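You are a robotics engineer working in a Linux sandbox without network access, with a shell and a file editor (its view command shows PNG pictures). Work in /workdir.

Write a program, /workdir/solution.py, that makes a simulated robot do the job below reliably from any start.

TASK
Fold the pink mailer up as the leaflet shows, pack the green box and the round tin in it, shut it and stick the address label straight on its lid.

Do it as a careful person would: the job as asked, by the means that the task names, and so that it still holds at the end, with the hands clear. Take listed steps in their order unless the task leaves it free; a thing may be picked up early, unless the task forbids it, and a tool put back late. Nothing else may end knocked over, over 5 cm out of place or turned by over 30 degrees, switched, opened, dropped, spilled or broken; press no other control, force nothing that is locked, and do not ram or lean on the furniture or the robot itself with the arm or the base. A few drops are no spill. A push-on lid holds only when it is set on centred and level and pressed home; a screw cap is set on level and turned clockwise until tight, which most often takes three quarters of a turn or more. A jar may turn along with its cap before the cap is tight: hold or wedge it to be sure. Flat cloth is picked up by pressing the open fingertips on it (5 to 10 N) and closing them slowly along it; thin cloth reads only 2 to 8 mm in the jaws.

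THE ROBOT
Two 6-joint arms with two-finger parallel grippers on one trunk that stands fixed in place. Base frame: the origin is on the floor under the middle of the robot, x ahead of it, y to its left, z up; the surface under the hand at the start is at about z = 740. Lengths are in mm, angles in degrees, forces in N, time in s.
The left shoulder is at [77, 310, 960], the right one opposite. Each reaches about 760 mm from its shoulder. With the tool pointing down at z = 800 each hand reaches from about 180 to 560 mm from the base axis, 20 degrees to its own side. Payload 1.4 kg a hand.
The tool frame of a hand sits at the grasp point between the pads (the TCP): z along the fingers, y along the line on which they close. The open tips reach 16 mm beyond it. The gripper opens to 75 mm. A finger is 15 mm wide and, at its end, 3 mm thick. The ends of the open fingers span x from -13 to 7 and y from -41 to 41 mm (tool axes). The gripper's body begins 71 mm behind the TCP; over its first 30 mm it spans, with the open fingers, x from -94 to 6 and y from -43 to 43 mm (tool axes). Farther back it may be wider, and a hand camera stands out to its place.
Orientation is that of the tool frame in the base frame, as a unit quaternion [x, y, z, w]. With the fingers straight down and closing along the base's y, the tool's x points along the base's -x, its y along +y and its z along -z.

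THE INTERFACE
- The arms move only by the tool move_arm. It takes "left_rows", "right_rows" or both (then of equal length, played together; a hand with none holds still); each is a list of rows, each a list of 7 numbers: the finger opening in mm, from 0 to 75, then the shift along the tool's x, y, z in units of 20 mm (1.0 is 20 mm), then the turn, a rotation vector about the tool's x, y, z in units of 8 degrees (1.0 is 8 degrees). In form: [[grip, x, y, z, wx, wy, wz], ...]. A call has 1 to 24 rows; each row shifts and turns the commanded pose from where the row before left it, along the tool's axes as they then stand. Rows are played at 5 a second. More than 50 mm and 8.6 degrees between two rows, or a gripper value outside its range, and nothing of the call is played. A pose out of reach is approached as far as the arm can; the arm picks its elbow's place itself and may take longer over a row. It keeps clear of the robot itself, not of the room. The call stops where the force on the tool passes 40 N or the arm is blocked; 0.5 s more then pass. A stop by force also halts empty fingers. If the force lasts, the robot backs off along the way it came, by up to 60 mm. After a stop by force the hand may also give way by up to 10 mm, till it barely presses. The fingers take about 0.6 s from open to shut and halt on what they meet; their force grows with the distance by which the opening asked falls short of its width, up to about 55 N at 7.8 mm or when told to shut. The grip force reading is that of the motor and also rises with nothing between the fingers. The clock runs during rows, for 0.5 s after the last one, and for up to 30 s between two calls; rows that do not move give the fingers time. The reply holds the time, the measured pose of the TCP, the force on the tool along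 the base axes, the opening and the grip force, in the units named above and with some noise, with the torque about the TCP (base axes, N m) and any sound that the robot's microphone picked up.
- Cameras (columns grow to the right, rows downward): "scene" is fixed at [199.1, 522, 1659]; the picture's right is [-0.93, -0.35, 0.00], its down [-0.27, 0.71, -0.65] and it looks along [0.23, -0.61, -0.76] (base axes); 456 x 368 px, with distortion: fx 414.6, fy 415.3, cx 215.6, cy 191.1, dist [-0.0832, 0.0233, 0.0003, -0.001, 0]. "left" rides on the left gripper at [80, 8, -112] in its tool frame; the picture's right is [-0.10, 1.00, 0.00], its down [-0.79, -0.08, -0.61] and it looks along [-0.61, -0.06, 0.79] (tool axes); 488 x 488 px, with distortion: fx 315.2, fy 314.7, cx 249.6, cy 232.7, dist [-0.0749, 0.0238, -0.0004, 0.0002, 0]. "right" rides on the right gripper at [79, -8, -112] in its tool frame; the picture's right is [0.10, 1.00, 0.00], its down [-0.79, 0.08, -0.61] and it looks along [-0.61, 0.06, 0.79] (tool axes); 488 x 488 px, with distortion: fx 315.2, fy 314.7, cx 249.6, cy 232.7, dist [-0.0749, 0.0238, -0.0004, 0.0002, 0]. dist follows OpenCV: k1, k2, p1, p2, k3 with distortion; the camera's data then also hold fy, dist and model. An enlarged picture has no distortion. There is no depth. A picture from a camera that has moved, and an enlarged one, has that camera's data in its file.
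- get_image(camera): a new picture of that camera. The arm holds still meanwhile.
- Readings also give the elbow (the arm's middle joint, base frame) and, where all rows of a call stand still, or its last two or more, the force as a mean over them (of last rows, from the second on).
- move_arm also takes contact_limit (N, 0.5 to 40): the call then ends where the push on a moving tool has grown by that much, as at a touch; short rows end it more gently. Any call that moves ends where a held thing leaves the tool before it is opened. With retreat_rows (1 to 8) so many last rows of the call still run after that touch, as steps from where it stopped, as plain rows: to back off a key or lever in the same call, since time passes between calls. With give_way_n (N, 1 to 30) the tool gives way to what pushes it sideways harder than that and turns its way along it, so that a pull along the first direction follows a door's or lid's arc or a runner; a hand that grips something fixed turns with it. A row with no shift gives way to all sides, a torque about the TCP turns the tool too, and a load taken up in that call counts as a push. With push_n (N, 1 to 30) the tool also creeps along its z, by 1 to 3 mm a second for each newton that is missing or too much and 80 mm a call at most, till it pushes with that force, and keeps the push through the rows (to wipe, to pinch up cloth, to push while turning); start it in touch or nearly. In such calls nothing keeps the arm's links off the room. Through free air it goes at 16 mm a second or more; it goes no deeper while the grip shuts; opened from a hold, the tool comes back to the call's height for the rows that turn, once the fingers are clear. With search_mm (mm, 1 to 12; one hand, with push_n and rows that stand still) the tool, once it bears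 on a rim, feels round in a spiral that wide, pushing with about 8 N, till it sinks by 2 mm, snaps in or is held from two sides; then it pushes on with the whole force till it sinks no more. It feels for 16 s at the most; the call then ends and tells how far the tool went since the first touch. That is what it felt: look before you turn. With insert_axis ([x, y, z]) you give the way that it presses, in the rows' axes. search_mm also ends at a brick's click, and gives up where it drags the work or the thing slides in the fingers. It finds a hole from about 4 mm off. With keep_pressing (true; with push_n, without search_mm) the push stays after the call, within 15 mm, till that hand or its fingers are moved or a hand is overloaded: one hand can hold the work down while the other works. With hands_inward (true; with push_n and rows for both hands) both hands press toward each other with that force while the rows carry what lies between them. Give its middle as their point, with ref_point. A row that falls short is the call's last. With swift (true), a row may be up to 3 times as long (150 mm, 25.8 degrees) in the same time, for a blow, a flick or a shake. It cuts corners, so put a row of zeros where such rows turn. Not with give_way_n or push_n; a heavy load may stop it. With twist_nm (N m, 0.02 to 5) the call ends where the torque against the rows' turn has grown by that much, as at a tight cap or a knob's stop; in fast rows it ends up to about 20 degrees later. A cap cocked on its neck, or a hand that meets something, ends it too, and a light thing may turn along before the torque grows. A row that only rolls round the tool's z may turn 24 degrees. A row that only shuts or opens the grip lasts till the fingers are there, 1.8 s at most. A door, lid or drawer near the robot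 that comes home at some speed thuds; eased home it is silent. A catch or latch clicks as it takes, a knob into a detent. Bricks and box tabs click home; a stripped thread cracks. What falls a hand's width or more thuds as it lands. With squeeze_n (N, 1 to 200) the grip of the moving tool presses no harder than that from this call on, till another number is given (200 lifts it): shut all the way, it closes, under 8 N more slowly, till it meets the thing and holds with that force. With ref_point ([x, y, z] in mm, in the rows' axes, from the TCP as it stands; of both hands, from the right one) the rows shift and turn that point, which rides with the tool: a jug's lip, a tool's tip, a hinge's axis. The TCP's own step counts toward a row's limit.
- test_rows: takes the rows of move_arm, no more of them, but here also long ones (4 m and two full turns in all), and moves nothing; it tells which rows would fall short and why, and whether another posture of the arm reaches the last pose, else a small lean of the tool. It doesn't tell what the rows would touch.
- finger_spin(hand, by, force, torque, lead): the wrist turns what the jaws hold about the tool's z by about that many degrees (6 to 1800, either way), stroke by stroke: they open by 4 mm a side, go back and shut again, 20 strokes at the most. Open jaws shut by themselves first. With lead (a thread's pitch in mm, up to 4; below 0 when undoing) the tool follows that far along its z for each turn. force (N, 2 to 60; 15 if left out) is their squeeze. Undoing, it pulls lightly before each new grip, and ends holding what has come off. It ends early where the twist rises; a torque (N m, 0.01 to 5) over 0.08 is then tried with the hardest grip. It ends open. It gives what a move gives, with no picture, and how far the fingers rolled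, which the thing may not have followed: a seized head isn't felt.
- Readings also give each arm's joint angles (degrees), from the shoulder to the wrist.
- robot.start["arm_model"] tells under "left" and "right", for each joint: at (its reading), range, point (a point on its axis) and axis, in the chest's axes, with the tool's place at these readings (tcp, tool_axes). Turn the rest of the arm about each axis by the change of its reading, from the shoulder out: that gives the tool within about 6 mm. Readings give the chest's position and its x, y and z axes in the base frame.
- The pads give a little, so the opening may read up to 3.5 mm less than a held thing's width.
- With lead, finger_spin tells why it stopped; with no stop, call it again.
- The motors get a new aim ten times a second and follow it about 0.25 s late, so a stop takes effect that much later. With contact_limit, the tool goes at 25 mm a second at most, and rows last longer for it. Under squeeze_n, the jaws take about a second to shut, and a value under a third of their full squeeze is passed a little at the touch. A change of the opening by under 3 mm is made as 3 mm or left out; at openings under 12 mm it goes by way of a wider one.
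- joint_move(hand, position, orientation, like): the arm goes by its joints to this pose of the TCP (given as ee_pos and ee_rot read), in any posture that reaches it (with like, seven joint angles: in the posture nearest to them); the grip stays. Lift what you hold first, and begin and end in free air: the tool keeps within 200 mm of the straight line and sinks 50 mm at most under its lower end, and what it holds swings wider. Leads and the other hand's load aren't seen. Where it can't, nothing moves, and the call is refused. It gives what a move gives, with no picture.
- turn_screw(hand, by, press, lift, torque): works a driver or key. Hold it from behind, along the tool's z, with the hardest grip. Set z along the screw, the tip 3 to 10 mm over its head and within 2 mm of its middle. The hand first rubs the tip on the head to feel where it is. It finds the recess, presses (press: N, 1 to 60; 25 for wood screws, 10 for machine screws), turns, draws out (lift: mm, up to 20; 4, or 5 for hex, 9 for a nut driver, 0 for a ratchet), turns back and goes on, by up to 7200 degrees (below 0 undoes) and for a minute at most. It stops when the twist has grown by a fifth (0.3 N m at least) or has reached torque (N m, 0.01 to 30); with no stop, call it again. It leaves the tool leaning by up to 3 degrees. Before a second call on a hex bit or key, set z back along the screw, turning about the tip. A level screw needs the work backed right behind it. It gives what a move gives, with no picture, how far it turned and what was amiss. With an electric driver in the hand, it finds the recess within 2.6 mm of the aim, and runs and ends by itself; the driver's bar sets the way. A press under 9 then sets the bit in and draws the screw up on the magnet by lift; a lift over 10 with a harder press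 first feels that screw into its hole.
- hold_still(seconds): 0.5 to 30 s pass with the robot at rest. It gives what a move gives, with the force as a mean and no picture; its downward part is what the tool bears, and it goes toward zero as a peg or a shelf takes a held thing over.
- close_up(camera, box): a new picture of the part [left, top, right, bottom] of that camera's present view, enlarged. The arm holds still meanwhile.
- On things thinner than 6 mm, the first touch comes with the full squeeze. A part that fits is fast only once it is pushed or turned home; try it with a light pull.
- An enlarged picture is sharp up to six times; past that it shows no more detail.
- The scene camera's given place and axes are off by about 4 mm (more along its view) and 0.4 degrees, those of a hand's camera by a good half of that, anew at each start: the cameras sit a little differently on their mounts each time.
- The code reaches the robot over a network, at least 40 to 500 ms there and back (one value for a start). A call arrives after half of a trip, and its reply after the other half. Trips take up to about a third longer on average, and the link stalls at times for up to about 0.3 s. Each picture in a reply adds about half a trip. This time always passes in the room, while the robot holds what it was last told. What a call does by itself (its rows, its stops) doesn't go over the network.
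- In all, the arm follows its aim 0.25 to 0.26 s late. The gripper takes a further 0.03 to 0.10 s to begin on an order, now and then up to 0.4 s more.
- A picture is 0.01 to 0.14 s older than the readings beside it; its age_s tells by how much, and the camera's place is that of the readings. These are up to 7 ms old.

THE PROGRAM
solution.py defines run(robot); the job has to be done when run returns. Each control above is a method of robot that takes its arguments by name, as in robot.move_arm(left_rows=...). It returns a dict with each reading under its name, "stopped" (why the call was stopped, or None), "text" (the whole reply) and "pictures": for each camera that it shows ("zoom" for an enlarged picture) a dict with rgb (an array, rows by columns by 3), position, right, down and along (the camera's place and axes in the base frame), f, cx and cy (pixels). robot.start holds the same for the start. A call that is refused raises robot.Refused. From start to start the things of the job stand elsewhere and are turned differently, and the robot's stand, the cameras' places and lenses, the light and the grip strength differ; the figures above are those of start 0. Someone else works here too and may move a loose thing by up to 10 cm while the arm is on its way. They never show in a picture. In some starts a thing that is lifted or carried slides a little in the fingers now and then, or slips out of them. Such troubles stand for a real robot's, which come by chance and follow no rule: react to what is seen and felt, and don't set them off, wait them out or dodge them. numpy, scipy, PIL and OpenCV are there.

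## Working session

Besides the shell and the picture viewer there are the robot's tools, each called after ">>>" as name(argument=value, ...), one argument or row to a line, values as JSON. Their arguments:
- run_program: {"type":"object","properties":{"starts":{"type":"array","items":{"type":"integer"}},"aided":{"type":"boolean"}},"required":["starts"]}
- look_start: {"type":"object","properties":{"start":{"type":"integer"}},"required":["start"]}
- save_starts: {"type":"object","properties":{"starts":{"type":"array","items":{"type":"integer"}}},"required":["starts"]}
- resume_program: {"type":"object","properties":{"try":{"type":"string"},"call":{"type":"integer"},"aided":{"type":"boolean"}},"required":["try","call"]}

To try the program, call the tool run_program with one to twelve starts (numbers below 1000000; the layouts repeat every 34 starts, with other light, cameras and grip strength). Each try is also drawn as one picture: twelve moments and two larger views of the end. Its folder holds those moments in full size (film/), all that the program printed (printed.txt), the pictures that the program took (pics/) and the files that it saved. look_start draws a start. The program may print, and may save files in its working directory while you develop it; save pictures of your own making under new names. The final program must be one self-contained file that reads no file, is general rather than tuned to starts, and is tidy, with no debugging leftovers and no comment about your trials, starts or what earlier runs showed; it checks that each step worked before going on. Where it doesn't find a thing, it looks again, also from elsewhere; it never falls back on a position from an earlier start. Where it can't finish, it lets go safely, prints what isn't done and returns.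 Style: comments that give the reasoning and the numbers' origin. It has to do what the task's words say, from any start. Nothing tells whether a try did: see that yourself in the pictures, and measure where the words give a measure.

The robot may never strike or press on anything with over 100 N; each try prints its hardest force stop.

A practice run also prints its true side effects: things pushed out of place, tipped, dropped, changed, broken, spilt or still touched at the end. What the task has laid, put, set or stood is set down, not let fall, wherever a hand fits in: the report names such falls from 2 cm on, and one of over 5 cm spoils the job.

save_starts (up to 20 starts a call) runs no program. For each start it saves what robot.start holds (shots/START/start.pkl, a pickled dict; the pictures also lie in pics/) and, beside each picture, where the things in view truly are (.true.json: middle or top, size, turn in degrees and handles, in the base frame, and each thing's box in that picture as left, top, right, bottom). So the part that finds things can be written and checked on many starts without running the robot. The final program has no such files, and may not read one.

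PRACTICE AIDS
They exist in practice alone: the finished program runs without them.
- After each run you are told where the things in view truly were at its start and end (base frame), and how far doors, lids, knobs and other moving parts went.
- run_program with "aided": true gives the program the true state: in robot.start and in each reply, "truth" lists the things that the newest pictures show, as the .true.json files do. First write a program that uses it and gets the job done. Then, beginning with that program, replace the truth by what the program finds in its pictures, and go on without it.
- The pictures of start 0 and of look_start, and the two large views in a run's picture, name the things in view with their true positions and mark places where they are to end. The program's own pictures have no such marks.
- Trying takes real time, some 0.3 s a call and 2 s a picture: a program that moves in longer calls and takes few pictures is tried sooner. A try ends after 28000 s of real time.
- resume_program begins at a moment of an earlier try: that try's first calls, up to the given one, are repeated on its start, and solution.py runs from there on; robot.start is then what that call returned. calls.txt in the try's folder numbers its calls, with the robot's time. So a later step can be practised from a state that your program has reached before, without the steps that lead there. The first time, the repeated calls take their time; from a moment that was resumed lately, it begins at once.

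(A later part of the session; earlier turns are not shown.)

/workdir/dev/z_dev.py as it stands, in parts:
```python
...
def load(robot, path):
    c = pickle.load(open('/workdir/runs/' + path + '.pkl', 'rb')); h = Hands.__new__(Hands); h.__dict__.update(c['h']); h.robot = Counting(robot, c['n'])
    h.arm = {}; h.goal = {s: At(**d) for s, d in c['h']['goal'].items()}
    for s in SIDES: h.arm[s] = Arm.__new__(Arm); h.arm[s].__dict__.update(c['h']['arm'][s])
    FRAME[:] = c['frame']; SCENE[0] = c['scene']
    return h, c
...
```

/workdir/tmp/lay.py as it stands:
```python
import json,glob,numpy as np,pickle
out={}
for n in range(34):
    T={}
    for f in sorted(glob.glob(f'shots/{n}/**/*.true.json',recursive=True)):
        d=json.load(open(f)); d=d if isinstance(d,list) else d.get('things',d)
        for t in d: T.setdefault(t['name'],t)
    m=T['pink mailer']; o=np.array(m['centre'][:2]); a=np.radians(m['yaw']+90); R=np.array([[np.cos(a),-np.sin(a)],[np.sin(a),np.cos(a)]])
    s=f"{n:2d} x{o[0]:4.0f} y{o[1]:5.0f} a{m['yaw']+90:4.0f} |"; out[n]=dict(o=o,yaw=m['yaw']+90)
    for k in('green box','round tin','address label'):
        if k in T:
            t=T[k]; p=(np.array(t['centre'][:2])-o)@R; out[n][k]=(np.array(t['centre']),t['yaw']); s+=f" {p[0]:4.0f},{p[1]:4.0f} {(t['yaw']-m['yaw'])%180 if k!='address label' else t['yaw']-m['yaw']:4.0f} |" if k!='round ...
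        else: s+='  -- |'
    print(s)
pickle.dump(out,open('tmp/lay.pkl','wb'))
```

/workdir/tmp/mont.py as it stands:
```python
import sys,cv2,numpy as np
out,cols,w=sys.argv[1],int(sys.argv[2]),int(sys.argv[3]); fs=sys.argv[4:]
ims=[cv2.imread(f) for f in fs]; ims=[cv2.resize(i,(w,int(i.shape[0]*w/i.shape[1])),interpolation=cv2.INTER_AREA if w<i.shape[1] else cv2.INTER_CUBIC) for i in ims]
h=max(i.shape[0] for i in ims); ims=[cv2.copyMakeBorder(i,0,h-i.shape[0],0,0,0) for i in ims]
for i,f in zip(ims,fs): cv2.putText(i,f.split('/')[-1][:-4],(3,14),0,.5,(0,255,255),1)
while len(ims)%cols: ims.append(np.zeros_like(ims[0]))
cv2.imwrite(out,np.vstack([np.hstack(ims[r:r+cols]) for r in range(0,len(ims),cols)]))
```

```bash
cd /workdir && cat dev/a_core.py dev/b_move.py dev/c_shape.py
```

```text
import cv2
import numpy as np
from scipy.ndimage import map_coordinates
from scipy.optimize import least_squares
from scipy.spatial.transform import Rotation

SIDES = ("left", "right")
UP = np.array([0.0, 0.0, 1.0])
DOWN = np.diag([-1.0, 1.0, -1.0])  # fingers straight down, closing along y
TIP = 16.0  # the fingertips reach this far beyond the TCP


class Failed(Exception):
    """A step that cannot be finished; the text says what is left undone."""


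def vec(*x):
    return np.array(x, float)


def unit(v):
    v = np.asarray(v, float)
    return v / np.linalg.norm(v, axis=-1, keepdims=True)


def cross(a, b):
    a, b = np.asarray(a, float), np.asarray(b, float)
    return a[..., [1, 2, 0]] * b[..., [2, 0, 1]] - a[..., [2, 0, 1]] * b[..., [1, 2, 0]]


def turn(rotvec):
    """Rotation matrix of a rotation vector in degrees."""
    return cv2.Rodrigues(np.radians(np.asarray(rotvec, float)))[0]


def turn_of(R):
    return Rotation.from_matrix(R).as_rotvec(degrees=True)


def rx(a):
    return turn([a, 0, 0])


def ry(a):
    return turn([0, a, 0])


def rz(a):
    return turn([0, 0, a])


def sind(a):
    return np.sin(np.radians(a))


def cosd(a):
    return np.cos(np.radians(a))


def axes(z, x):
    """Tool orientation with the fingers along z and the camera's side as near to x as can be."""
    z = unit(z)
    x = unit(np.asarray(x, float) - np.dot(x, z) * z)
    return np.array([x, cross(z, x), z]).T


def blend(a, b, f):
    """The pose (point, orientation) that lies the share f of the way from a to b."""
    return a[0] + (b[0] - a[0]) * f, a[1] @ turn(turn_of(a[1].T @ b[1]) * f)


class Arm:
    """One arm's kinematics: as the motors read it, and as it truly stands."""

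    USED = [0, 1, 3, 4, 5, 6]  # the third of the seven listed joints does not move
    # The errors that calibration finds, with the spread expected of each: joint zeros (degrees),
    # sag (degrees per N m of gravity), play towards the side that gravity pulls to (degrees),
    # the mount's tilt and shift, and the camera's turn and shift on the gripper.
    SPREAD = np.r_[[1.5] * 3, [3.5] * 3, 0.01, 0.06, 0.1, 0.15, 0.15, 0.01, [0.03] * 3, [0.1] * 3,
                   0.4, 0.5, 0.1, [10.0] * 3, [0.25] * 3, [2.0] * 3]
    USUAL = np.r_[[0.0] * 6, 0.0, 0.03, 0.05, 0.25, 0.2, 0.0, [0.0] * 3, [0.1] * 3,
                  0.0, -0.7, 0.0, [0.0] * 9]

    def __init__(self, start, side):
        model, chest = start["arm_model"][side], np.array(start["chest position"], float)
        self.side = side
        self.at = np.array(model["at"])[self.USED]
        self.range = np.array(model["range"])[self.USED]
        self.points = np.array(model["point"])[self.USED] + chest
        self.axes = unit(np.array(model["axis"])[self.USED])
        self.tcp = np.array(model["tcp"]) + chest
        self.tool = Rotation.from_matrix(np.array(model["tool_axes"]).T).as_matrix()
        self.errors = self.USUAL.copy()

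    def chain(self, q):
        """TCP, tool axes, and each joint's point and axis at the joint readings q."""
        R, t, points, dirs = np.eye(3), np.zeros(3), [], []
        for point, axis, angle in zip(self.points, self.axes, q - self.at):
            points.append(R @ point + t)
            dirs.append(R @ axis)
            R = R @ turn(axis * angle)
            t = points[-1] - R @ point
        return R @ self.tcp + t, R @ self.tool, np.array(points), np.array(dirs)

    def gravity(self, q):
        """Joint torques (N m) of rough link masses; calibration scales them."""
        p, R, P, A = self.chain(q)
        at = np.array([P[0], (P[1] + P[2]) / 2, (P[2] + P[3]) / 2, (P[3] + P[4]) / 2, P[5],
                       p + R @ [-38, 0, -100]])
        weight = 9.81e-3 * vec(0, 1.3, 1.0, 0.45, 0.4, 0.7)
        lever = np.cumsum((at * weight[:, None])[::-1], 0)[::-1] - P * np.cumsum(weight[::-1])[::-1, None]
        return (A * cross(lever, -UP)).sum(1)

    def real(self, q, errors=None, load=None):
        """Like chain, with the calibrated errors."""
        e = self.errors if errors is None else errors
        load = self.gravity(q) if load is None else load
        p, R, P, A = self.chain(q + e[:6] + e[6:12] * load + e[12:18] * np.tanh(load / 0.05))
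        Q = turn(e[18:21])
        t = self.points[0] + e[21:24] - Q @ self.points[0]
        return Q @ p + t, Q @ R, P @ Q.T + t, A @ Q.T

    def solve(self, p, R, q, real=True):
        """Joint readings near q for this TCP pose, and their margin to the stops (< 0: no reach)."""
        for _ in range(40):
            p1, R1, P, A = self.real(q) if real else self.chain(q)
            miss = np.r_[p - p1, 200 * np.radians(turn_of(R @ R1.T))]
            if np.abs(miss).max() < 0.05:
                break
            J = np.vstack([cross(A, p1 - P).T, 200 * A.T])
            step = np.degrees(np.linalg.solve(J.T @ J + 25 * np.eye(6), J.T @ miss))
            q = q + step * min(1.0, 20 / np.abs(step).max())
        if np.abs(miss).max() > 0.5:
            return q, -np.abs(miss).max()
        return q, min((q - self.range[:, 0]).min(), (self.range[:, 1] - q).min())


# Joint stiffness (N m per radian), from the joints' lag under a measured push.
STIFFNESS = vec(80, 80, 80, 10, 10, 10)


def tip_of(p, R):
    return p + TIP * R[:, 2]


class At:
    """A point of a hand's way: the middle between the fingertips, the tool's axes, the opening
    and the force that the fingertips are to exert. Axes and opening stay if left out."""

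    def __init__(self, tip, R=None, grip=None, push=(0, 0, 0), twist=(0, 0, 0)):
        self.tip, self.R, self.grip = np.array(tip, float), R, grip
        self.push, self.twist = np.array(push, float), np.array(twist, float)


class Hands:
    """Moves both hands in true (calibrated) coordinates."""

    def __init__(self, robot):
        self.robot = robot
        self.reply = robot.start
        self.arm = {s: Arm(robot.start, s) for s in SIDES}
        self.aim = {s: self.joints(s) for s in SIDES}  # the joint angles last commanded
        self.goal = {s: At(*self.pose(s), self.width(s)) for s in SIDES}  # what they stand for

    def joints(self, side):
        return np.array(self.reply[side + "_joint angles"])[Arm.USED]

    def pose(self, side):
        p, R = self.arm[side].real(self.joints(side))[:2]
        return tip_of(p, R), R

    def force(self, side):
        return np.array(self.reply[side + "_contact_force"], float)

    def width(self, side):
        return float(self.reply[side + "_width"])

    def anchor(self, side):
        """Rows are steps from the last command, which is unknown at first and after a stop;
        a joint move to where the hand stands makes it known again."""
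        q = self.joints(side)
        p, R = self.arm[side].chain(q)[:2]
        self.aim[side], self.goal[side] = q, At(*self.pose(side), self.goal[side].grip)
        self.reply = self.robot.joint_move(hand=side, position=p.tolist(),
                                           orientation=Rotation.from_matrix(R).as_quat().tolist(),
                                           like=np.insert(q, 2, 0.0).tolist())

    def track(self, side, way, speed):
        """One (command, joints at rest, way point) for each row along a list of At."""
        arm, here, out = self.arm[side], self.goal[side], []
        q = self.aim[side]
        for goal in way:
            R = here.R if goal.R is None else goal.R
            grip = here.grip if goal.grip is None else goal.grip
            # A newton moves the command by up to 7 mm, so the push is ramped as well.
            steps = max(np.linalg.norm(goal.tip - here.tip) / (0.2 * speed), 1,
                        np.linalg.norm(turn_of(here.R.T @ R)) / 7, np.linalg.norm(goal.push - here.push) / 2.5)
            n = int(np.ceil(steps - 1e-3))
            for f in np.arange(1, n + 1) / n:
                at = At(*blend((here.tip, here.R), (goal.tip, R), f), here.grip + (grip - here.grip) * f,
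                        here.push + (goal.push - here.push) * f, here.twist + (goal.twist - here.twist) * f)
                q, margin = arm.solve(at.tip - TIP * at.R[:, 2], at.R, q)
                if margin < 0.5:
                    raise Failed(f"the {side} arm cannot reach {np.round(at.tip)} ({np.round(q)})")
                P, A = arm.real(q)[2:]
                lead = np.degrees((cross(A, at.tip - P) @ at.push + A @ at.twist) / 1000 / STIFFNESS)
                out.append((q + lead, q, at))
            here = at
        return out

    def play(self, tracks, **options):
        """Plays the tracks of one or both hands together. Returns why it was stopped, or None."""
        length = max(len(t) for t in tracks.values())
        tracks = {s: t + [t[-1]] * (length - len(t)) for s, t in tracks.items()}
        for first in range(0, length, 24):
            rows = {}
            for side, track in tracks.items():
                p0, R0 = self.arm[side].chain(self.aim[side])[:2]
                rows[side + "_rows"] = []
                for aim, _, at in track[first:first + 24]:
                    p, R = self.arm[side].chain(aim)[:2]
                    rows[side + "_rows"].append([float(at.grip), *(R0.T @ (p - p0) / 20), *(turn_of(R0.T @ R) / 8)])
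                    p0, R0 = p, R
                self.aim[side], self.goal[side] = aim, at
            # Swift rows may be longer, which a push's ramp on top of a full step needs.
            swift = any(np.linalg.norm(r[1:4]) > 2.45 or np.linalg.norm(r[4:]) > 1.06 for t in rows.values() for r in t)
            self.reply = self.robot.move_arm(**rows, **options, **({"swift": True} if swift else {}))
            self.trace(tracks)
            why = self.reply["stopped"] or ("out of reach" if "out of reach" in self.reply["text"] else None)
            if why:
                for side in tracks:
                    self.anchor(side)
                return why
        return None

    def move(self, speed=120, options=None, **ways):
        return self.play({s: self.track(s, w, speed) for s, w in ways.items()}, **(options or {}))

    def trace(self, sides):
        pass


def hand_spheres(opening):
    """The gripper as spheres (x, y, z, radius) in tool axes, from its given size and its outline."""
    out = []
    for z, back, thick in ((12, -7, 3), (4, -14, 4), (-6, -23, 5.5), (-18, -33, 8), (-30, -44, 12),
                           (-43, -58, 17), (-57, -90, 23)):
        r = max(thick / 2, 2.5)
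        for x in np.linspace(6 - r, back + r, int((6 - back) / max(1.6 * r, 9)) + 1):
            out += [(x, s * (opening + thick) / 2, z, r) for s in (-1, 1)]
    out += [(x, y, -77, 11) for x in np.linspace(-84, -4, 5) for y in np.linspace(-33, 33, 4)]
    out += [(-44, 0, z, 30) for z in (-105, -130, -155, -180)] + [(-84, 0, -97, 15)]
    out += [(x, 0, -122, 7) for x in (0, 15, 30, 45, 60)] + [(88, 0, -120, 17)]
    return np.array(out, float)


def arm_spheres(arm, q, opening, real=True):
    """Spheres (x, y, z, radius) of the hand, wrist and forearm in the base frame."""
    p, R, P, A = arm.real(q) if real else arm.chain(q)
    hand = hand_spheres(opening)
    hand[:, :3] = hand[:, :3] @ R.T + p
    wrist = p + R @ [-44, 0, -167]
    out = unit(P[4] - wrist)
    out = A[4] * np.sign(A[4] @ out)
    across = unit(cross(A[2], P[3] - P[2]))
    across *= np.sign(across[2]) or 1
    links = [(*(wrist + out * d), 34) for d in (50, 68)]
    links += [(*((wrist + out * 55) * (1 - f) + (P[3] + out * 25) * f), 26) for f in (0.5, 0.9)]
    links += [(*(P[3] + A[3] * d), 34) for d in (-12, 12)]
    links += [(*(P[2] * (1 - f) + P[3] * f + across * 45 * (1 - f)), 36) for f in np.linspace(0.1, 0.85, 6)]
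    return np.vstack([hand, links])


def sphere_gap(a, b):
    return (np.linalg.norm(a[:, None, :3] - b[None, :, :3], axis=2) - a[:, 3, None] - b[None, :, 3]).min()


def body_gap(spheres):
    """Gap to the robot's own stand: solid for x < 155 and z < 852, as test_rows reports it."""
    d = spheres[:, [0, 2]] - [155, 852]
    return (np.linalg.norm(np.maximum(d, 0), axis=1) + np.minimum(d.max(1), 0) - spheres[:, 3]).min()
```

```bash
cd /workdir && cat dev/d_model.py dev/h_fold.py dev/z_dev.py dev/exp.py
```

```text
CARD = 2.8  # thickness of the board
TABLE = 740.0


def arc(u, v, radius, start, end, n):
    return [(u + radius * cosd(a), v + radius * sind(a)) for a in np.linspace(start, end, n)]


def both(half):
    return half + [(u, -v) for u, v in half[::-1]]


def blank():
    """The mailer's panels, measured on pictures of the flat blank: u runs towards the lid, v to the
    left, from the middle of the base. Each is (parent, point on its crease, way out, outline)."""
    panels = {
        "base": (None, (0, 0), (1, 0), both([(-54, 88.3), (54, 88.3)])),
        "front": ("base", (-54, 0), (-1, 0), both([(-111.5, 85.3), (-54, 85.3)])),
        "back": ("base", (54, 0), (1, 0), both([(54, 85.3), (111.8, 85.3)])),
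        "lid": ("back", (112, 0), (1, 0), both([(112, 77.5), (216, 77.5)])),
        "tuck": ("lid", (216, 0), (1, 0), both([(216, 72.5)] + arc(250, 54, 18.5, 90, 0, 5))),
    }
    ear = [(57, 85.3), (57, 131), (61, 135), (94.5, 135), (108.5, 110.3), (110.3, 85.3)]
    wing = [(114, 77.5), (119, 92), (126, 102), (136, 110.5), (159, 126), (193, 126), (209, 77.5)]
    for side, s in (("left", 1), ("right", -1)):
        for name, parent, crease, outline in (
                ("front ear", "front", 85, [(-u, v) for u, v in ear]),
                ("back ear", "back", 85, ear),
                ("wing", "lid", 77, wing),
                ("outer", "base", 88.3, [(-55.5, 88.3), (-55.5, 146.3), (55.5, 146.3), (55.5, 88.3)]),
                ("top", side + " outer", 146.3, [(-51.2, 146.3), (-51, 153.1), (51, 153.1), (51.2, 146.3)]),
                ("inner", side + " top", 153.1, [(-51, 153.1), (-48.4, 209.4), (48.4, 209.4), (51, 153.1)])):
            panels[f"{side} {name}"] = (parent, (0, s * crease), (0, s), [(u, s * v) for u, v in outline])
    for name, (parent, point, out, outline) in panels.items():
        outline = np.array(outline, float)
        area = np.sum(outline[:, 0] * np.roll(outline[:, 1], -1) - outline[:, 1] * np.roll(outline[:, 0], -1))
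        outline = outline[::1 if area > 0 else -1]
        panels[name] = (parent, vec(*point, CARD / 2), vec(*out, 0), np.c_[outline, np.full(len(outline), CARD / 2)])
    return panels


PANELS = blank()


class Mailer:
    """Where the mailer's base lies, and how far each crease is folded (degrees from flat)."""

    def __init__(self, origin, R, folds=None):
        self.origin, self.R = np.array(origin, float), R
        self.folds = {name: 0.0 for name in PANELS} | (folds or {})

    def but(self, folds):
        return Mailer(self.origin, self.R, self.folds | folds)

    def at(self, u, v, z):
        return self.origin + self.R @ [u, v, z]

    def frames(self):
        """For each panel (R, t), which take a point of the flat blank to where it now is."""
        out = {}
        for name, (parent, point, way, _) in PANELS.items():
            R, t = out.get(parent, (self.R, self.origin))
            folded = R @ turn(cross(way, UP) * self.folds[name])
            out[name] = folded, t + R @ point - folded @ point
        return out

    def gaps(self, spheres):
        """Each panel's least distance from the spheres."""
        out = {}
        for name, (R, t) in self.frames().items():
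            outline = PANELS[name][3]
            normals = unit(cross(np.roll(outline, -1, 0) - outline, UP))
            p = (spheres[:, :3] - t) @ R
            beside = np.maximum((p @ normals.T - (outline * normals).sum(1)).max(1), 0)
            out[name] = (np.hypot(beside, p[:, 2] - CARD / 2) - spheres[:, 3]).min() - CARD / 2
        return out


def held(az, pitch=0.0, lean=0.0):
    """A hand's orientation in the mailer's axes: its camera's side faces the bearing az, its top
    is tipped by pitch towards that side, and the whole leans by lean towards az + 90."""
    return rz(az) @ rx(-lean) @ ry(pitch) @ DOWN @ rz(180)


class Job:
    def __init__(self, hands, mailer):
        self.hands, self.mailer = hands, mailer

    def at(self, point, R=None, grip=None, push=(0, 0, 0), twist=(0, 0, 0)):
        """A way point given in the mailer's axes."""
        M = self.mailer.R
        return At(self.mailer.at(*point), None if R is None else M @ R, grip, M @ push, M @ twist)

    def pinch(self, side, panel, inner, edge, pitch, lean=48, press=24, squeeze=14):
        """Starts a crease with one hand. One fingertip presses the base at `inner`, the other
        squeezes the panel's edge at `edge`, and the hand leans over the first fingertip, so that
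        friction lifts the edge."""
        hinge, out = PANELS[panel][1:3]
        axis, inner = cross(out, UP), vec(*inner, CARD)
        start = self.mailer.folds[panel]

        def rim(angle):
            return hinge + turn(axis * angle) @ (vec(*edge, CARD / 2) - hinge)

        across = unit((rim(start) - inner) * [1, 1, 0])
        x = cross(UP, across) * np.sign(out[0]) * (1 if side == "left" else -1)
        upright = turn(axis * -1.5) @ held(np.degrees(np.arctan2(x[1], x[0])), pitch)
        above = rim(start)[2] - 0.3  # how far up the outer finger the edge lies
        middle = inner + 37.5 * across
        hold = vec(0, 0, -press)
        self.hands.move(**{side: [self.at(middle + [0, 0, above + 25], upright, 75), self.at(middle + [0, 0, 8])]},
                        options=dict(squeeze_n=200))
        down = self.at(middle - [0, 0, 5], upright, 75, hold, cross(-25 * across, hold))
        self.hands.move(**{side: [self.at(middle - [0, 0, 7]), down]}, speed=40)
        self.hands.move(**{side: [At(down.tip, down.R, 45, down.push, down.twist)] * 4}, options=dict(squeeze_n=squeeze))
        way = []
        for angle in np.arange(start + 2, 135, 4.0):
            span = rim(angle) - inner
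            flat = np.hypot(span @ out, span[2])
            tilt = np.degrees(np.arctan2(span[2], span @ out) - np.arcsin((above - 1.2) / flat))
            if tilt > lean:
                break
            Q = turn(axis * tilt)
            middle = inner + Q @ across * (span @ (Q @ across)) / 2
            lift = 2 * turn(axis * angle) @ UP
            way.append(self.at(middle - [0, 0, 2], Q @ upright, 30, hold, cross(inner - middle, hold) + cross(span, lift)))
        self.hands.move(**{side: way}, speed=40)
        self.note()
        last = way[-1]
        return [At(last.tip, last.R, 75, last.push, last.twist)] * 2 + [
            At(last.tip + [0, 0, 5], last.R), At(last.tip + [0, 0, 45], self.mailer.R @ upright)]

    def on_lid(self, back, lid, grip, out=0.0, push=(0, 0, 0)):
        """The left hand astride the lid, 72 mm above its crease, when the back wall and the lid
        stand at these angles to the table; drawn back along its fingers by `out`."""
        R = held(90, 45, lid - 90)
        point = vec(54 + 58 * cosd(back) + 72 * cosd(lid), 45, 1.4 + 58 * sind(back) + 72 * sind(lid))
        return self.at(point - out * R[:, 2], R, grip, push)

    def on_front(self, angle, grip, press=0.0, v=-40, pitch=25):
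        """The right hand's fingertips 14 mm above the front crease, the wall at this angle."""
        return self.at((-54 - 14 * cosd(angle), v, 1.4 + 14 * sind(angle)), held(-90, pitch, angle - 90), grip, (0, 0, -press))

    def note(self):
        pass

    def hold_base(self, side, u, v, pitch=15, press=22, grip=75):
        R = held(90 if side == "left" else -90, pitch)
        return [self.at((u, v, 60), R, grip), self.at((u, v, 12))], [self.at((u, v, -3)), self.at((u, v, -2), push=(0, 0, -press))]


# ---------------------------------------------------------------- development aids
import pickle, os, json, sys, traceback
np.set_printoptions(precision=1, suppress=True, linewidth=220)
_log = open('log.txt', 'w', buffering=1)
def log(*a): print(*a, file=_log)
SHORT = {'front wall':'F','back wall':'B','lid':'lid','tuck flap':'tuck'}
for _s in ('left','right'):
    for _n,_k in (('front ear','fe'),('back ear','be'),('outer wall','o'),('wall top','t'),('inner wall','i'),('lid wing','w')): SHORT[f'{_s} {_n}'] = _s[0].upper()+_k
def truth_line(r):
    out = []
    for t in r.get('truth') or []:
        n = t['name']
        if n == 'pink mailer': out.insert(0, f"M{t['centre']} {t['yaw']+90} tilt {t['tilt']}")
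        elif n[12:] in SHORT and n.startswith('pink') and abs(t['now']) > 0.6: out.append(f"{SHORT[n[12:]]}={t['now']:.0f}")
        elif n in ('green box','round tin','address label') and os.environ.get('ITEMS'): out.append(f"{n[:5]}{t['centre']} {t['yaw']} {t['tilt']}")
    return ' '.join(out)
class Counting:
    def __init__(s, robot, n=0): s._r = robot; s.n = n; s.start = robot.start; s.Refused = robot.Refused; s.truth = None
    def __getattr__(s, k):
        f = getattr(s._r, k)
        def g(**kw):
            r = f(**kw); s.n += 1
            if r.get('truth'): s.truth = r['truth']
            for line in r['text'].split('\n'):
                if k in ('move_arm','joint_move','hold_still') and not line.startswith(('t:','stops so far','left_','right_','left joints','right joints','chest')): log('    !', line[:230])
            return r
        return g
FRAME = [np.zeros(3), np.eye(3)]
def _trace(self, sides):
    o, M = FRAME
    for s in sides:
        p, Rr = self.pose(s); a = self.goal[s].tip
        log(f"#{self.robot.n} {self.reply['t']} {s[0].upper()} at {M.T@(p-o)} d {M.T@(p-a)} r {M.T@turn_of(Rr@self.goal[s].R.T)} F {M.T@self.force(s)}{' w %.1f g %.1f'%(self.width(s),self.reply[s+'_grip_force']) if self.width(s) else ''}", self.reply['stopped'] or '')
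Hands.trace = _trace
def shot(h, centre=None, half=200, cam='scene', tag=''):
    sc = h.robot.start.get('pictures', {}).get('scene') or SCENE[0]
    if cam == 'scene':
        d = np.array([sc['right'], sc['down'], sc['along']]) @ ((FRAME[0] + [0,0,40] if centre is None else centre) - sc['position'])
        x, y, w = sc['cx'] + sc['f']*d[0]/d[2], sc['cy'] + sc['f']*d[1]/d[2], sc['f']*half/d[2]
        r = h.robot.close_up(camera='scene', box=[max(0,x-w), max(0,y-w*.8), min(455,x+w), min(367,y+w*.8)]); p = r['pictures']['zoom']
    else:
        r = h.robot.get_image(camera=cam); p = r['pictures'][cam]
    cv2.imwrite(f'v{h.robot.n:03d}{tag}.png', p['rgb'][..., ::-1])
    log(f'#{h.robot.n} shot {tag}', truth_line(r))
    return r
SCENE = [None]
def cached(robot, n):
    h = Hands(Counting(robot)); c = pickle.load(open(f'/workdir/dev/cal{n}.pkl', 'rb'))
    for s in SIDES: h.arm[s].errors = c[s]
    FRAME[:] = c['frame']; SCENE[0] = robot.start['pictures']['scene']
    for s in SIDES: h.anchor(s)
    return h
def save(h, name, **extra):
    d = {k: v for k, v in h.__dict__.items() if k != 'robot'}
    d['arm'] = {s: a.__dict__ for s, a in h.arm.items()}; d['goal'] = {s: a.__dict__ for s, a in h.goal.items()}
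    pickle.dump(dict(h=d, frame=FRAME, scene=SCENE[0], n=h.robot.n, **extra), open(name + '.pkl', 'wb')); log('SAVED', name, 'call', h.robot.n)
def load(robot, path):
    c = pickle.load(open('/workdir/runs/' + path + '.pkl', 'rb')); h = Hands.__new__(Hands); h.__dict__.update(c['h']); h.robot = Counting(robot, c['n'])
    h.arm = {}; h.goal = {s: At(**d) for s, d in c['h']['goal'].items()}
    for s in SIDES: h.arm[s] = Arm.__new__(Arm); h.arm[s].__dict__.update(c['h']['arm'][s])
    FRAME[:] = c['frame']; SCENE[0] = c['scene']
    return h, c
def W(u, v, z): return FRAME[0] + FRAME[1] @ [u, v, z]
def A(z, x): return FRAME[1] @ axes(z, x)
_play = Hands.play
def play_checked(self, tracks, **options):
    n = max(len(t) for t in tracks.values()); worst = [99, 99, 999]
    for k in sorted(set(range(0, n, 2)) | {n-1}):
        st = {s: (tracks[s][min(k, len(tracks[s])-1)] if s in tracks else (self.aim[s], self.aim[s], self.goal[s])) for s in SIDES}
        S = {s: arm_spheres(self.arm[s], st[s][0], st[s][2].grip, real=False) for s in SIDES}
        worst[0] = min(worst[0], *[body_gap(S[s]) for s in tracks]); worst[1] = min(worst[1], sphere_gap(S['left'], S['right']))
    if worst[0] < 14 or worst[1] < 12: log('    TIGHT body %.0f arms %.0f' % tuple(worst[:2]))
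    if DRY:
        for s in tracks:
            self.aim[s], q, self.goal[s] = tracks[s][-1]; self.reply = dict(self.reply); self.reply[s+'_joint angles'] = np.insert(q, 2, 0)
        self.robot.n += 1; log('#%d' % self.robot.n, *[f'{s[0]} {FRAME[1].T@(self.goal[s].tip-FRAME[0])} q {self.aim[s].round()}' for s in tracks]); return None
    return _play(self, tracks, **options)
Hands.play = play_checked
DRY = bool(os.environ.get('DRY'))
if DRY:
    def shot(*a, **k): pass
    def _anchor(self, side): self.aim[side] = self.joints(side); self.goal[side] = At(*self.pose(side), self.goal[side].grip)
    Hands.anchor = _anchor
def P(u, v, z, R=None, g=None, f=(0,0,0), t=(0,0,0)): return At(W(u,v,z), R, g, FRAME[1] @ np.array(f, float), FRAME[1] @ np.array(t, float))
def tipshot(h, side, half=60, tag=''):
    if DRY: return
    r = h.robot.close_up(camera=side, box=[249-half, 185-half, 249+half, 185+half]); cv2.imwrite(f'v{h.robot.n:03d}{tag}.png', r['pictures']['zoom']['rgb'][..., ::-1]); log(f'#{h.robot.n} shot', truth_line(r))
def park(s): return At(vec(250, 430 if s=='left' else -480, 950), DOWN, 75)
def peek(h, tag=''):
    if DRY: return
    r = h.robot.close_up(camera='scene', box=_box(h, 170)); cv2.imwrite(f'v{h.robot.n:03d}{tag}.png', r['pictures']['zoom']['rgb'][..., ::-1]); log(f'#{h.robot.n}   >>', truth_line(r))
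def _box(h, half):
    sc = SCENE[0]; d = np.array([sc['right'], sc['down'], sc['along']]) @ (FRAME[0] + [0,0,40] - sc['position'])
    x, y, w = sc['cx'] + sc['f']*d[0]/d[2], sc['cy'] + sc['f']*d[1]/d[2], sc['f']*half/d[2]
    return [max(0,x-w), max(0,y-w*.8), min(455,x+w), min(367,y+w*.8)]
def O(az, pitch=0, lean=0):
    """camera side at azimuth az (mailer frame); pitch: top towards camera side; lean: top towards az+90"""
    return FRAME[1] @ rz(az) @ rx(-lean) @ ry(pitch) @ np.diag([1., -1, -1])
def T(h, name): return next((t for t in h.robot.truth if t['name'] == ('pink mailer ' + name).strip()), None)
def sync(h):
    if DRY: return
    peek(h); m = T(h, ''); yaw = m['yaw'] + 90
    for a, b in (('left inner wall', 'right inner wall'), ('left back ear', 'right back ear'), ('left front ear', 'right front ear')):
        if T(h, a) and T(h, b):
            d = np.subtract(T(h, a)['centre'], T(h, b)['centre']); y2 = np.degrees(np.arctan2(-d[0], d[1]))
            if abs(y2 - yaw) < 0.9: yaw = y2; break
    FRAME[:] = [vec(*m['centre'][:2], 740), rz(yaw)]
def pinch(h, side, H, out, L, th0, lean, az, pitch=0, d=None, N=24, squeeze=14, show=True, hover=20):
    """H: hinge point (u,v); out: azimuth of flap"""
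    o = vec(cosd(out), sind(out), 0); H = vec(*H, 1.4)
    d = 70 - L*cosd(th0) if d is None else d
    I = H - d*o + [0,0,1.4]; s = max(L*sind(th0) - 1.4, -2.5) + 1.4
    sg = np.sign(-o @ [cosd(az+90), sind(az+90), 0])
    def st(th, g, n, lift=1):
        E = H + L*(cosd(th)*o + sind(th)*UP); D = np.linalg.norm(E-I)
        phi = np.degrees(np.arctan2((E-I)[2], (E-I)@o) - np.arcsin(min(s/D,.98))); y = cosd(phi)*o + sind(phi)*UP
        mid = I + y*np.sqrt(max(D*D - s*s,1))/2
        return phi, P(*mid, O(az, pitch, sg*phi), g, [0,0,-n], cross(I-mid, [0,0,-n]) + lift*cross(E-I, 2*(cosd(th)*UP - sind(th)*o)))
    R = O(az, pitch, -sg*1.5); m = I + 37.5*o
    h.move(**{side: [P(*m[:2], L*sind(th0)+hover, R, 75), P(*m[:2], 10)]}, options=dict(squeeze_n=200))
    h.move(**{side: [P(*m[:2], 2), P(*m[:2], 2, f=[0,0,-N], t=cross(-25*o, [0,0,-N]))]}, speed=40)
    g = h.goal[side]
    h.move(**{side: [At(g.tip, g.R, 0, g.push, g.twist)]*5}, options=dict(squeeze_n=squeeze))
    way = []
    for th in np.arange(th0+2, 135, 4.):
        phi, at = st(th, 0, N)
        if phi > lean: break
        way.append(at)
    log('   to theta', th-4)
    h.move(**{side: way}, speed=40)
    if show: peek(h)
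    g = way[-1]
    h.move(**{side: [At(g.tip, g.R, 75, g.push, g.twist)]*2 + [At(g.tip + [0,0,3], g.R), P(*m[:2], 65, R)]}, options=dict(squeeze_n=200))

NAMES = {'front':'front wall','back':'back wall','lid':'lid','tuck':'tuck flap'}
for _s in SIDES:
    for _a,_b in (('front ear','front ear'),('back ear','back ear'),('outer','outer wall'),('top','wall top'),('inner','inner wall'),('wing','lid wing')): NAMES[f'{_s} {_a}'] = f'{_s} {_b}'
def check(h, side, at, m, q=None):
    """offline: reach and gaps of one pose"""
    q, mar = h.arm[side].solve(at.tip - TIP*at.R[:,2], at.R, h.aim[side] if q is None else q)
    S = arm_spheres(h.arm[side], q, at.grip or 0); g = m.gaps(S)
    return q, S, f"q{q.round()} mar {mar:.0f} body {body_gap(S):.0f} table {(S[:,2]-S[:,3]).min()-740:.0f} " + ' '.join(f'{k}:{v:.0f}' for k, v in g.items() if v < 6)
def front(h, v=-30, keep=True):
    th = 0
    for k in range(2):
        pinch(h,'right',(-54,v),180,57.5,th,48,-90,8,show=False); sync(h)
        th = (20+15*k) if DRY else T(h,'front wall')['now']
    def at(lean,g,N=8,z=14,du=0): return P(-54+du+z*sind(lean),v,1.4+z*cosd(lean),O(-90,20,lean),g,[0,0,-N])
    h.move(right=[P(-76,v,50,O(-90,20,0),75),P(-76,v,3),P(-76,v,3,f=[0,0,-12])],speed=80)
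    h.move(right=[P(-66,v,3,g=35,f=[0,0,-12]),P(-56,v,3,g=10,f=[0,0,-12]),at(0,12,0),at(0,0,0),at(0,0,0)],options=dict(squeeze_n=50),speed=50)
    h.move(right=[at(46,0,8)],speed=50); peek(h)
    h.move(right=[at(0,0,3)],speed=50); peek(h)
def _look(self):
    h = self.hands
    if not DRY:
        sync(h); folds = dict(self.mailer.folds)
        for k, n in NAMES.items():
            if T(h, n): folds[k] = T(h, n)['now']
        self.mailer = Mailer(FRAME[0], FRAME[1], folds)
    else: FRAME[:] = self.mailer.origin, self.mailer.R
Job.look = _look
Job.note = lambda self: peek(self.hands)
def job(robot, n=5):
    h = cached(robot, n); return Job(h, Mailer(*FRAME))
def keep(j, name): save(j.hands, name, mailer=j.mailer.__dict__, extra={k: v for k, v in j.__dict__.items() if k not in ('hands', 'mailer')})
def back(robot, path):
    h, c = load(robot, path); j = Job(h, Mailer(**c['mailer'])); j.__dict__.update(c['extra']); return j
def expect(j, **f):
    if DRY: j.mailer = j.mailer.but({k.replace('_', ' '): v for k, v in f.items()})

def gaps(j, side, ats, folds={}):
    q = j.hands.aim[side]
    for at in ats:
        q, S, t = check(j.hands, side, at, j.mailer.but(folds), q); log('   chk', t)
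def wing(j,th,d=151,v=89,s=0,thh=84,g=50,f=(0,0,0),gap=0,p=45):
    R=held(90,p,thh-90); w=vec(cosd(th),0,sind(th))
    ny=R[:,1]*np.sign(R[0,1]); up=cross(ny,[0,1,0]); up*=np.sign(up[2])
    return j.at(vec(54,v,0)+d*w+ny*(gap-g/2)-up*s,R,g,f)
def run(robot):
    j=job(robot); h=j.hands
    h.move(right=[park('right')],left=[j.at((70,140,120),held(90,5),75)])
    away=j.pinch('left','back',(41,79),(109.7,97),3,lean=40); h.move(left=away,options=dict(squeeze_n=200)); expect(j,back=10); j.look(); keep(j,'s0')
    th=j.mailer.folds['back']; s=min(20,151*sind(th)-6)
    a,b=j.hold_base('right',-22,-15)
    w=wing(j,th,gap=12,s=s); hi=At(w.tip+[0,0,60],w.R,50)
    h.move(left=[At(h.goal['left'].tip+[0,0,30]),hi]); h.move(right=a); h.move(right=b,speed=40)
    h.move(left=[w],speed=50); j.note(); keep(j,'s1')
    H=lambda t:(-2.5,0,0)
    h.move(left=[wing(j,th,s=s)]+[wing(j,t,s=s,f=H(t)) for t in np.arange(th+2,31,3.)],speed=40); j.note()
    h.move(left=[wing(j,t,s=s+(t-30)*1.0,f=(-1.5,0,0)) for t in np.arange(32,61,4.)],speed=50); j.note()
    h.move(left=[wing(j,t,d=85,f=(-1.8,0,0),thh=max(84,t-4)) for t in np.arange(70,101,5.)],speed=50); j.note()
    keep(j,'s2')
```

View /workdir/start0/pics/000_scene.png

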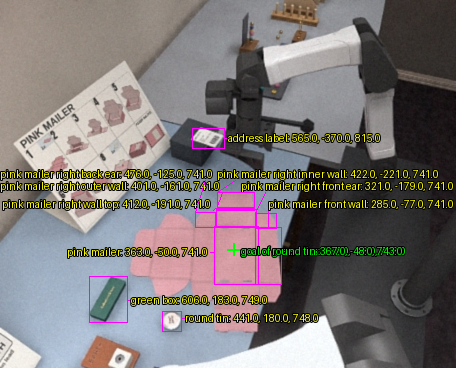

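```bash
cd /workdir && ls runs/003_start10/pics runs/029_start5 runs/029_start5/film; cat runs/029_start5/log.txt | tail -50; python3 tmp/lay.py | head -40
```

```text
runs/003_start10/pics:
000_left.json
000_left.png
000_right.json
000_right.png
000_scene.json
000_scene.png
001_zoom.json
001_zoom.png
002_zoom.json
002_zoom.png
003_zoom.json
003_zoom.png
004_zoom.json
004_zoom.png
005_zoom.json
005_zoom.png
006_zoom.json
006_zoom.png
007_zoom.json
007_zoom.png

runs/029_start5:
calls.txt
film
film.png
log.txt
pics
printed.txt
s0.pkl
s1.pkl
s2.pkl
solution.py
v008.png
v010.png
v015.png
v017.png
v019.png
v021.png

runs/029_start5/film:
00_0s.png
01_5s.png
02_5s.png
03_16s.png
04_25s.png
05_25s.png
06_32s.png
07_32s.png
08_39s.png
09_45s.png
10_45s.png
11_45s.png
#3 5.1 R at [-103.3 -394.1  208.3] d [ 0.1  2.9 -1.7] r [ 0.2 -0.4  0.3] F [-0.8  1.2 -0.7] w 75.0 g 0.1 
#3 5.1 L at [ 70.1 141.9 122.2] d [0.1 1.9 2.2] r [ 0.5 -0.3  0.3] F [-2.1  1.4  0.4] w 75.0 g 0.0 
#4 7.0 L at [76.9 87.8 14. ] d [-0.3 -0.7  3.2] r [-0.2  0.2 -0.2] F [-5.8  7.4  1.6] w 75.0 g 0.0 
#5 10.1 L at [76.8 87.2 -3. ] d [-0.5 -1.3 -0.8] r [-0.2  0.2 -0.2] F [ 2.3 -1.9 23.5] w 75.0 g 0.1 
#6 16.3 L at [75.3 87.9 -3.3] d [-2.  -0.6 -1.1] r [-0.3  0.7  0. ] F [ 0.2 -0.1 23.1] w 71.0 g 9.5 
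#7 19.9 L at [60.4 87.5 11.2] d [-6.6  0.  -9. ] r [ 0.1  1.9 -1.1] F [-4.6 -2.4 23. ] w 49.4 g 0.0 
#8   >> M[336.0, -80.0, 742.0] 2.0 tilt 0 Lbe=7 Lo=1 B=8 lid=-1
#9 24.5 L at [67.9 86.3 66.9] d [ 1.  -1.2  1.7] r [-0.4 -0.8  0.2] F [-4.1  4.6  0. ] w 74.6 g 0.1 
#10   >> M[335.0, -80.0, 742.0] 3.0 tilt 0 Lbe=7 B=8 lid=-1
SAVED s0 call 10
#11 27.3 L at [190.4  90.3  71.5] d [1.2 1.3 4.1] r [ 0.1 -0.4  0.1] F [-10.1   2.9   1.4] w 49.7 g 0.0 
#12 31.9 R at [-18.9 -13.1  14.1] d [3.1 1.9 2.1] r [-0.1 -0.6 -0.1] F [-1.3 -0.4  2.6] w 75.0 g 0.0 
#13 34.8 R at [-22.6 -13.2   1. ] d [-0.6  1.8  3. ] r [ 0.1  0.3 -0.1] F [ 2.1  0.3 23.2] w 74.8 g 0.2 
#14 36.6 L at [192.   89.5  13.7] d [2.8 0.5 6.3] r [ 0.2 -0.4  0.2] F [1.6 0.2 1.9] w 49.7 g 0.1 
#15   >> M[335.0, -80.0, 741.0] 3.0 tilt 0 lid=-1 B=5 Lbe=7
SAVED s1 call 15
#16 39.4 L at [140.   91.   57.1] d [-17.5   2.   -8.5] r [ 1.   4.1 -0.2] F [ 2.7 -1.2 -1. ] w 49.7 g 0.0 
#17   >> M[335.0, -80.0, 741.0] 3.0 tilt 0 Lw=-2 Lbe=7 B=7 lid=-2
#18 41.8 L at [89.  90.5 84.1] d [-11.1   1.5  -5.3] r [ 0.3  2.9 -0.4] F [ 8.  -3.3 -1.9] w 49.7 g 0.1 
#19   >> M[335.0, -80.0, 741.0] 3.0 tilt 0 Lbe=7 B=7 Lw=-2
#20 45.0 L at [ 1.2 91.2 75.2] d [-13.2   2.2  -5.9] r [ 0.7  3.  -0.9] F [ 5.6 -3.1 -1.6] w 49.7 g 0.1 
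#21   >> M[335.0, -80.0, 741.0] 3.0 tilt 0 B=7 Lbe=7
SAVED s2 call 21
 0 x 363 y  -50 a  19 |  306, 141  162 |  149, 192 |   87,-368  -25 |
 1 x 381 y  -84 a  16 |  118, 247   73 |  263, 297 |   95,-197  -17 |
 2 x 346 y   55 a   3 |   93, 271   38 |  281, 335 |  119,-232   14 |
 3 x 308 y  -15 a -21 |   97, 321   27 |  198, 287 |  239,-134    6 |
 4 x 359 y  -36 a  -9 |  174, 250   67 |  -44, 299 |  182,-253   -4 |
 5 x 338 y  -79 a   2 |  173, 260  131 |   -3, 297 |   97,-220  -15 |
 6 x 361 y   15 a -12 |  117, 212   15 |  170, 377 |  225,-240   24 |
 7 x 248 y  101 a   1 |  203, 245  137 |  145, 144 |  115,-333   -8 |
 8 x 341 y    7 a   5 |  258, 209  174 |  112, 243 |  164,-206  -15 |
 9 x 269 y   58 a  11 |  287, 194   32 |  184, 182 |  112,-272  -28 |
10 x 318 y  -14 a  29 |  127, 202  165 |  269, 174 |  -76,-284  -42 |
11 x 254 y    8 a  -9 |   -5, 321  163 |  135, 251 |  246,-190   28 |
12 x 287 y  158 a -14 |  296, 197   93 |  101, 229 |  244,-273   16 |
13 x 387 y -132 a  -2 |  182, 216   78 |  167, 344 |  140,-220   20 |
14 x 321 y  -39 a   4 |   58, 239   74 |  164, 246 |  113,-272  -13 |
15 x 292 y   85 a  -9 |  143, 274  149 |  -13, 307 |  147,-238   -5 |
16 x 367 y   27 a   2 |  205, 217  170 |    2, 300 |  144,-261   -4 |
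17 x 341 y   26 a -20 |  279, 240  120 |   85, 268 |  258,-181   21 |
18 x 361 y    5 a -10 |  141, 335  107 |   92, 221 |  207,-182   -3 |
19 x 223 y   42 a  22 |  259, 155   65 |  319, 214 |  107,-297  -40 |
20 x 311 y   -7 a -17 |  122, 226  126 |  265, 162 |  258,-205   -6 |
21 x 291 y  -22 a  -6 |  -71, 300   59 |  263, 345 |  151,-239   -5 |
22 x 263 y   41 a  -8 |  156, 223   90 |   76, 324 |  244,-251    5 |
23 x 313 y  -69 a -18 |   62, 336   29 |  176, 362 |  210,-158   -4 |
24 x 232 y   50 a  -2 |  325,  87  167 |  346, 241 |  252,-298   31 |
25 x 285 y   62 a -21 |   45, 276   96 |  201, 274 |  237,-193   -4 |
26 x 415 y   54 a  38 |  376,  87  177 |  139, 244 |  -53,-320  -17 |
27 x 245 y   32 a  20 |  334, 187   80 |  359,  51 |   62,-264  -20 |
28 x 358 y  -22 a  31 |  297, 102   40 |  307, 217 |   73,-230  -27 |
29 x 343 y   20 a   4 |  307, 136   88 |  179, 281 |  207,-286    0 |
30 x 350 y -115 a  15 |    6, 299  174 |  125, 221 |   70,-200  -43 |
31 x 222 y   97 a   2 |  145, 234   17 |  291, 216 |  196,-319   18 |
32 x 291 y -116 a  17 |  173, 211   90 |  288, 232 |   62,-230  -11 |
33 x 314 y   82 a  14 |  290, 210  116 |  169, 190 |   97,-247  -41 |
```

```bash
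cd /workdir && python3 tmp/mont.py tmp/a.png 3 520 runs/003_start10/pics/00[1-6]_zoom.png; cat shots/5/pics/000_scene.true.json | python3 -c "
import json,sys
d=json.load(sys.stdin)
for t in (d if isinstance(d,list) else d.get('things',d)): print(t)
" | cut -c1-330 | head -50
```

```text
{'name': 'pink mailer', 'centre': [338.0, -79.0, 741.0], 'size': [176.0, 108.0, 3.0], 'yaw': -88.0, 'tilt': 0, 'foot_top_z': [740.0, 743.0], 'box': [132, 221, 215, 297]}
{'name': 'green box', 'centre': [502.0, 187.0, 749.0], 'size': [107.0, 42.0, 18.0], 'yaw': -137.0, 'tilt': 0, 'foot_top_z': [740.0, 758.0], 'box': [193, 151, 230, 181]}
{'name': 'pink mailer inside', 'top': [342.0, -79.0, 743.0], 'size': [132.0, 81.0], 'yaw': -88.0}
{'name': 'round tin', 'centre': [325.0, 218.0, 748.0], 'size': [44.0, 44.0, 17.0], 'yaw': -100.0, 'tilt': 0, 'foot_top_z': [740.0, 757.0], 'box': [127, 164, 144, 180]}
{'name': 'address label', 'centre': [443.0, -295.0, 815.0], 'size': [60.0, 80.0, 0.0], 'yaw': -103.0, 'tilt': 0, 'foot_top_z': [815.0, 816.0], 'box': [242, 282, 301, 316]}
{'name': 'pink mailer left front ear', 'centre': [252.0, 26.0, 741.0], 'handles': [[255.0, 45.0, 741.0]], 'moves': 'turns', 'axis': [1.0, 0.04, 0.0], 'pivot': [251.0, 2.0, 741.0], 'now': -0.0, 'shut_open': [90.0, 0.0], 'box': [104, 220, 131, 240]}
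{'name': 'pink mailer left wall top', 'centre': [332.0, 70.0, 741.0], 'moves': 'turns', 'axis': [1.0, 0.04, 0.0], 'pivot': [332.0, 67.0, 741.0], 'now': 0.0, 'shut_open': [90.0, 0.0], 'box': [128, 203, 175, 216]}
{'name': 'pink mailer left inner wall', 'centre': [331.0, 102.0, 741.0], 'handles': [[330.0, 123.0, 741.0]], 'moves': 'turns', 'axis': [1.0, 0.04, 0.0], 'pivot': [332.0, 74.0, 741.0], 'now': 0.0, 'shut_open': [90.0, 0.0], 'box': [124, 190, 174, 214]}
{'name': 'pink mailer left outer wall', 'centre': [333.0, 38.0, 741.0], 'moves': 'turns', 'axis': [1.0, 0.04, 0.0], 'pivot': [334.0, 9.0, 741.0], 'now': -0.0, 'shut_open': [90.0, 0.0], 'box': [126, 205, 185, 233]}
{'name': 'pink mailer right front ear', 'centre': [260.0, -191.0, 741.0], 'handles': [[265.0, -209.0, 741.0]], 'moves': 'turns', 'axis': [-1.0, -0.04, 0.0], 'pivot': [257.0, -167.0, 741.0], 'now': -0.0, 'shut_open': [90.0, 0.0], 'box': [122, 295, 160, 323]}
{'name': 'pink mailer right outer wall', 'centre': [342.0, -197.0, 741.0], 'moves': 'turns', 'axis': [-1.0, -0.04, 0.0], 'pivot': [341.0, -168.0, 741.0], 'now': -0.0, 'shut_open': [90.0, 0.0], 'box': [155, 281, 227, 322]}
{'name': 'pink mailer front wall', 'centre': [255.0, -82.0, 741.0], 'moves': 'turns', 'axis': [-0.04, 1.0, 0.0], 'pivot': [284.0, -81.0, 741.0], 'now': 0.0, 'shut_open': [90.0, 0.0], 'box': [104, 234, 154, 304]}
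{'name': 'pink mailer right wall top', 'centre': [343.0, -229.0, 741.0], 'moves': 'turns', 'axis': [-1.0, -0.04, 0.0], 'pivot': [343.0, -226.0, 741.0], 'now': 0.0, 'shut_open': [90.0, 0.0], 'box': [165, 304, 225, 323]}
{'name': 'pink mailer left back ear', 'centre': [415.0, 32.0, 741.0], 'handles': [[411.0, 50.0, 741.0]], 'moves': 'turns', 'axis': [1.0, 0.04, 0.0], 'pivot': [418.0, 9.0, 741.0], 'now': 0.0, 'shut_open': [90.0, 0.0], 'box': [180, 204, 211, 222]}
{'name': 'pink mailer right inner wall', 'centre': [344.0, -261.0, 741.0], 'handles': [[345.0, -282.0, 741.0]], 'moves': 'turns', 'axis': [-1.0, -0.04, 0.0], 'pivot': [343.0, -232.0, 741.0], 'now': 0.0, 'shut_open': [90.0, 0.0], 'box': [166, 308, 237, 352]}
{'name': 'pink mailer right back ear', 'centre': [423.0, -185.0, 741.0], 'handles': [[420.0, -203.0, 741.0]], 'moves': 'turns', 'axis': [-1.0, -0.04, 0.0], 'pivot': [424.0, -161.0, 741.0], 'now': 0.0, 'shut_open': [90.0, 0.0], 'box': [215, 271, 247, 299]}
```

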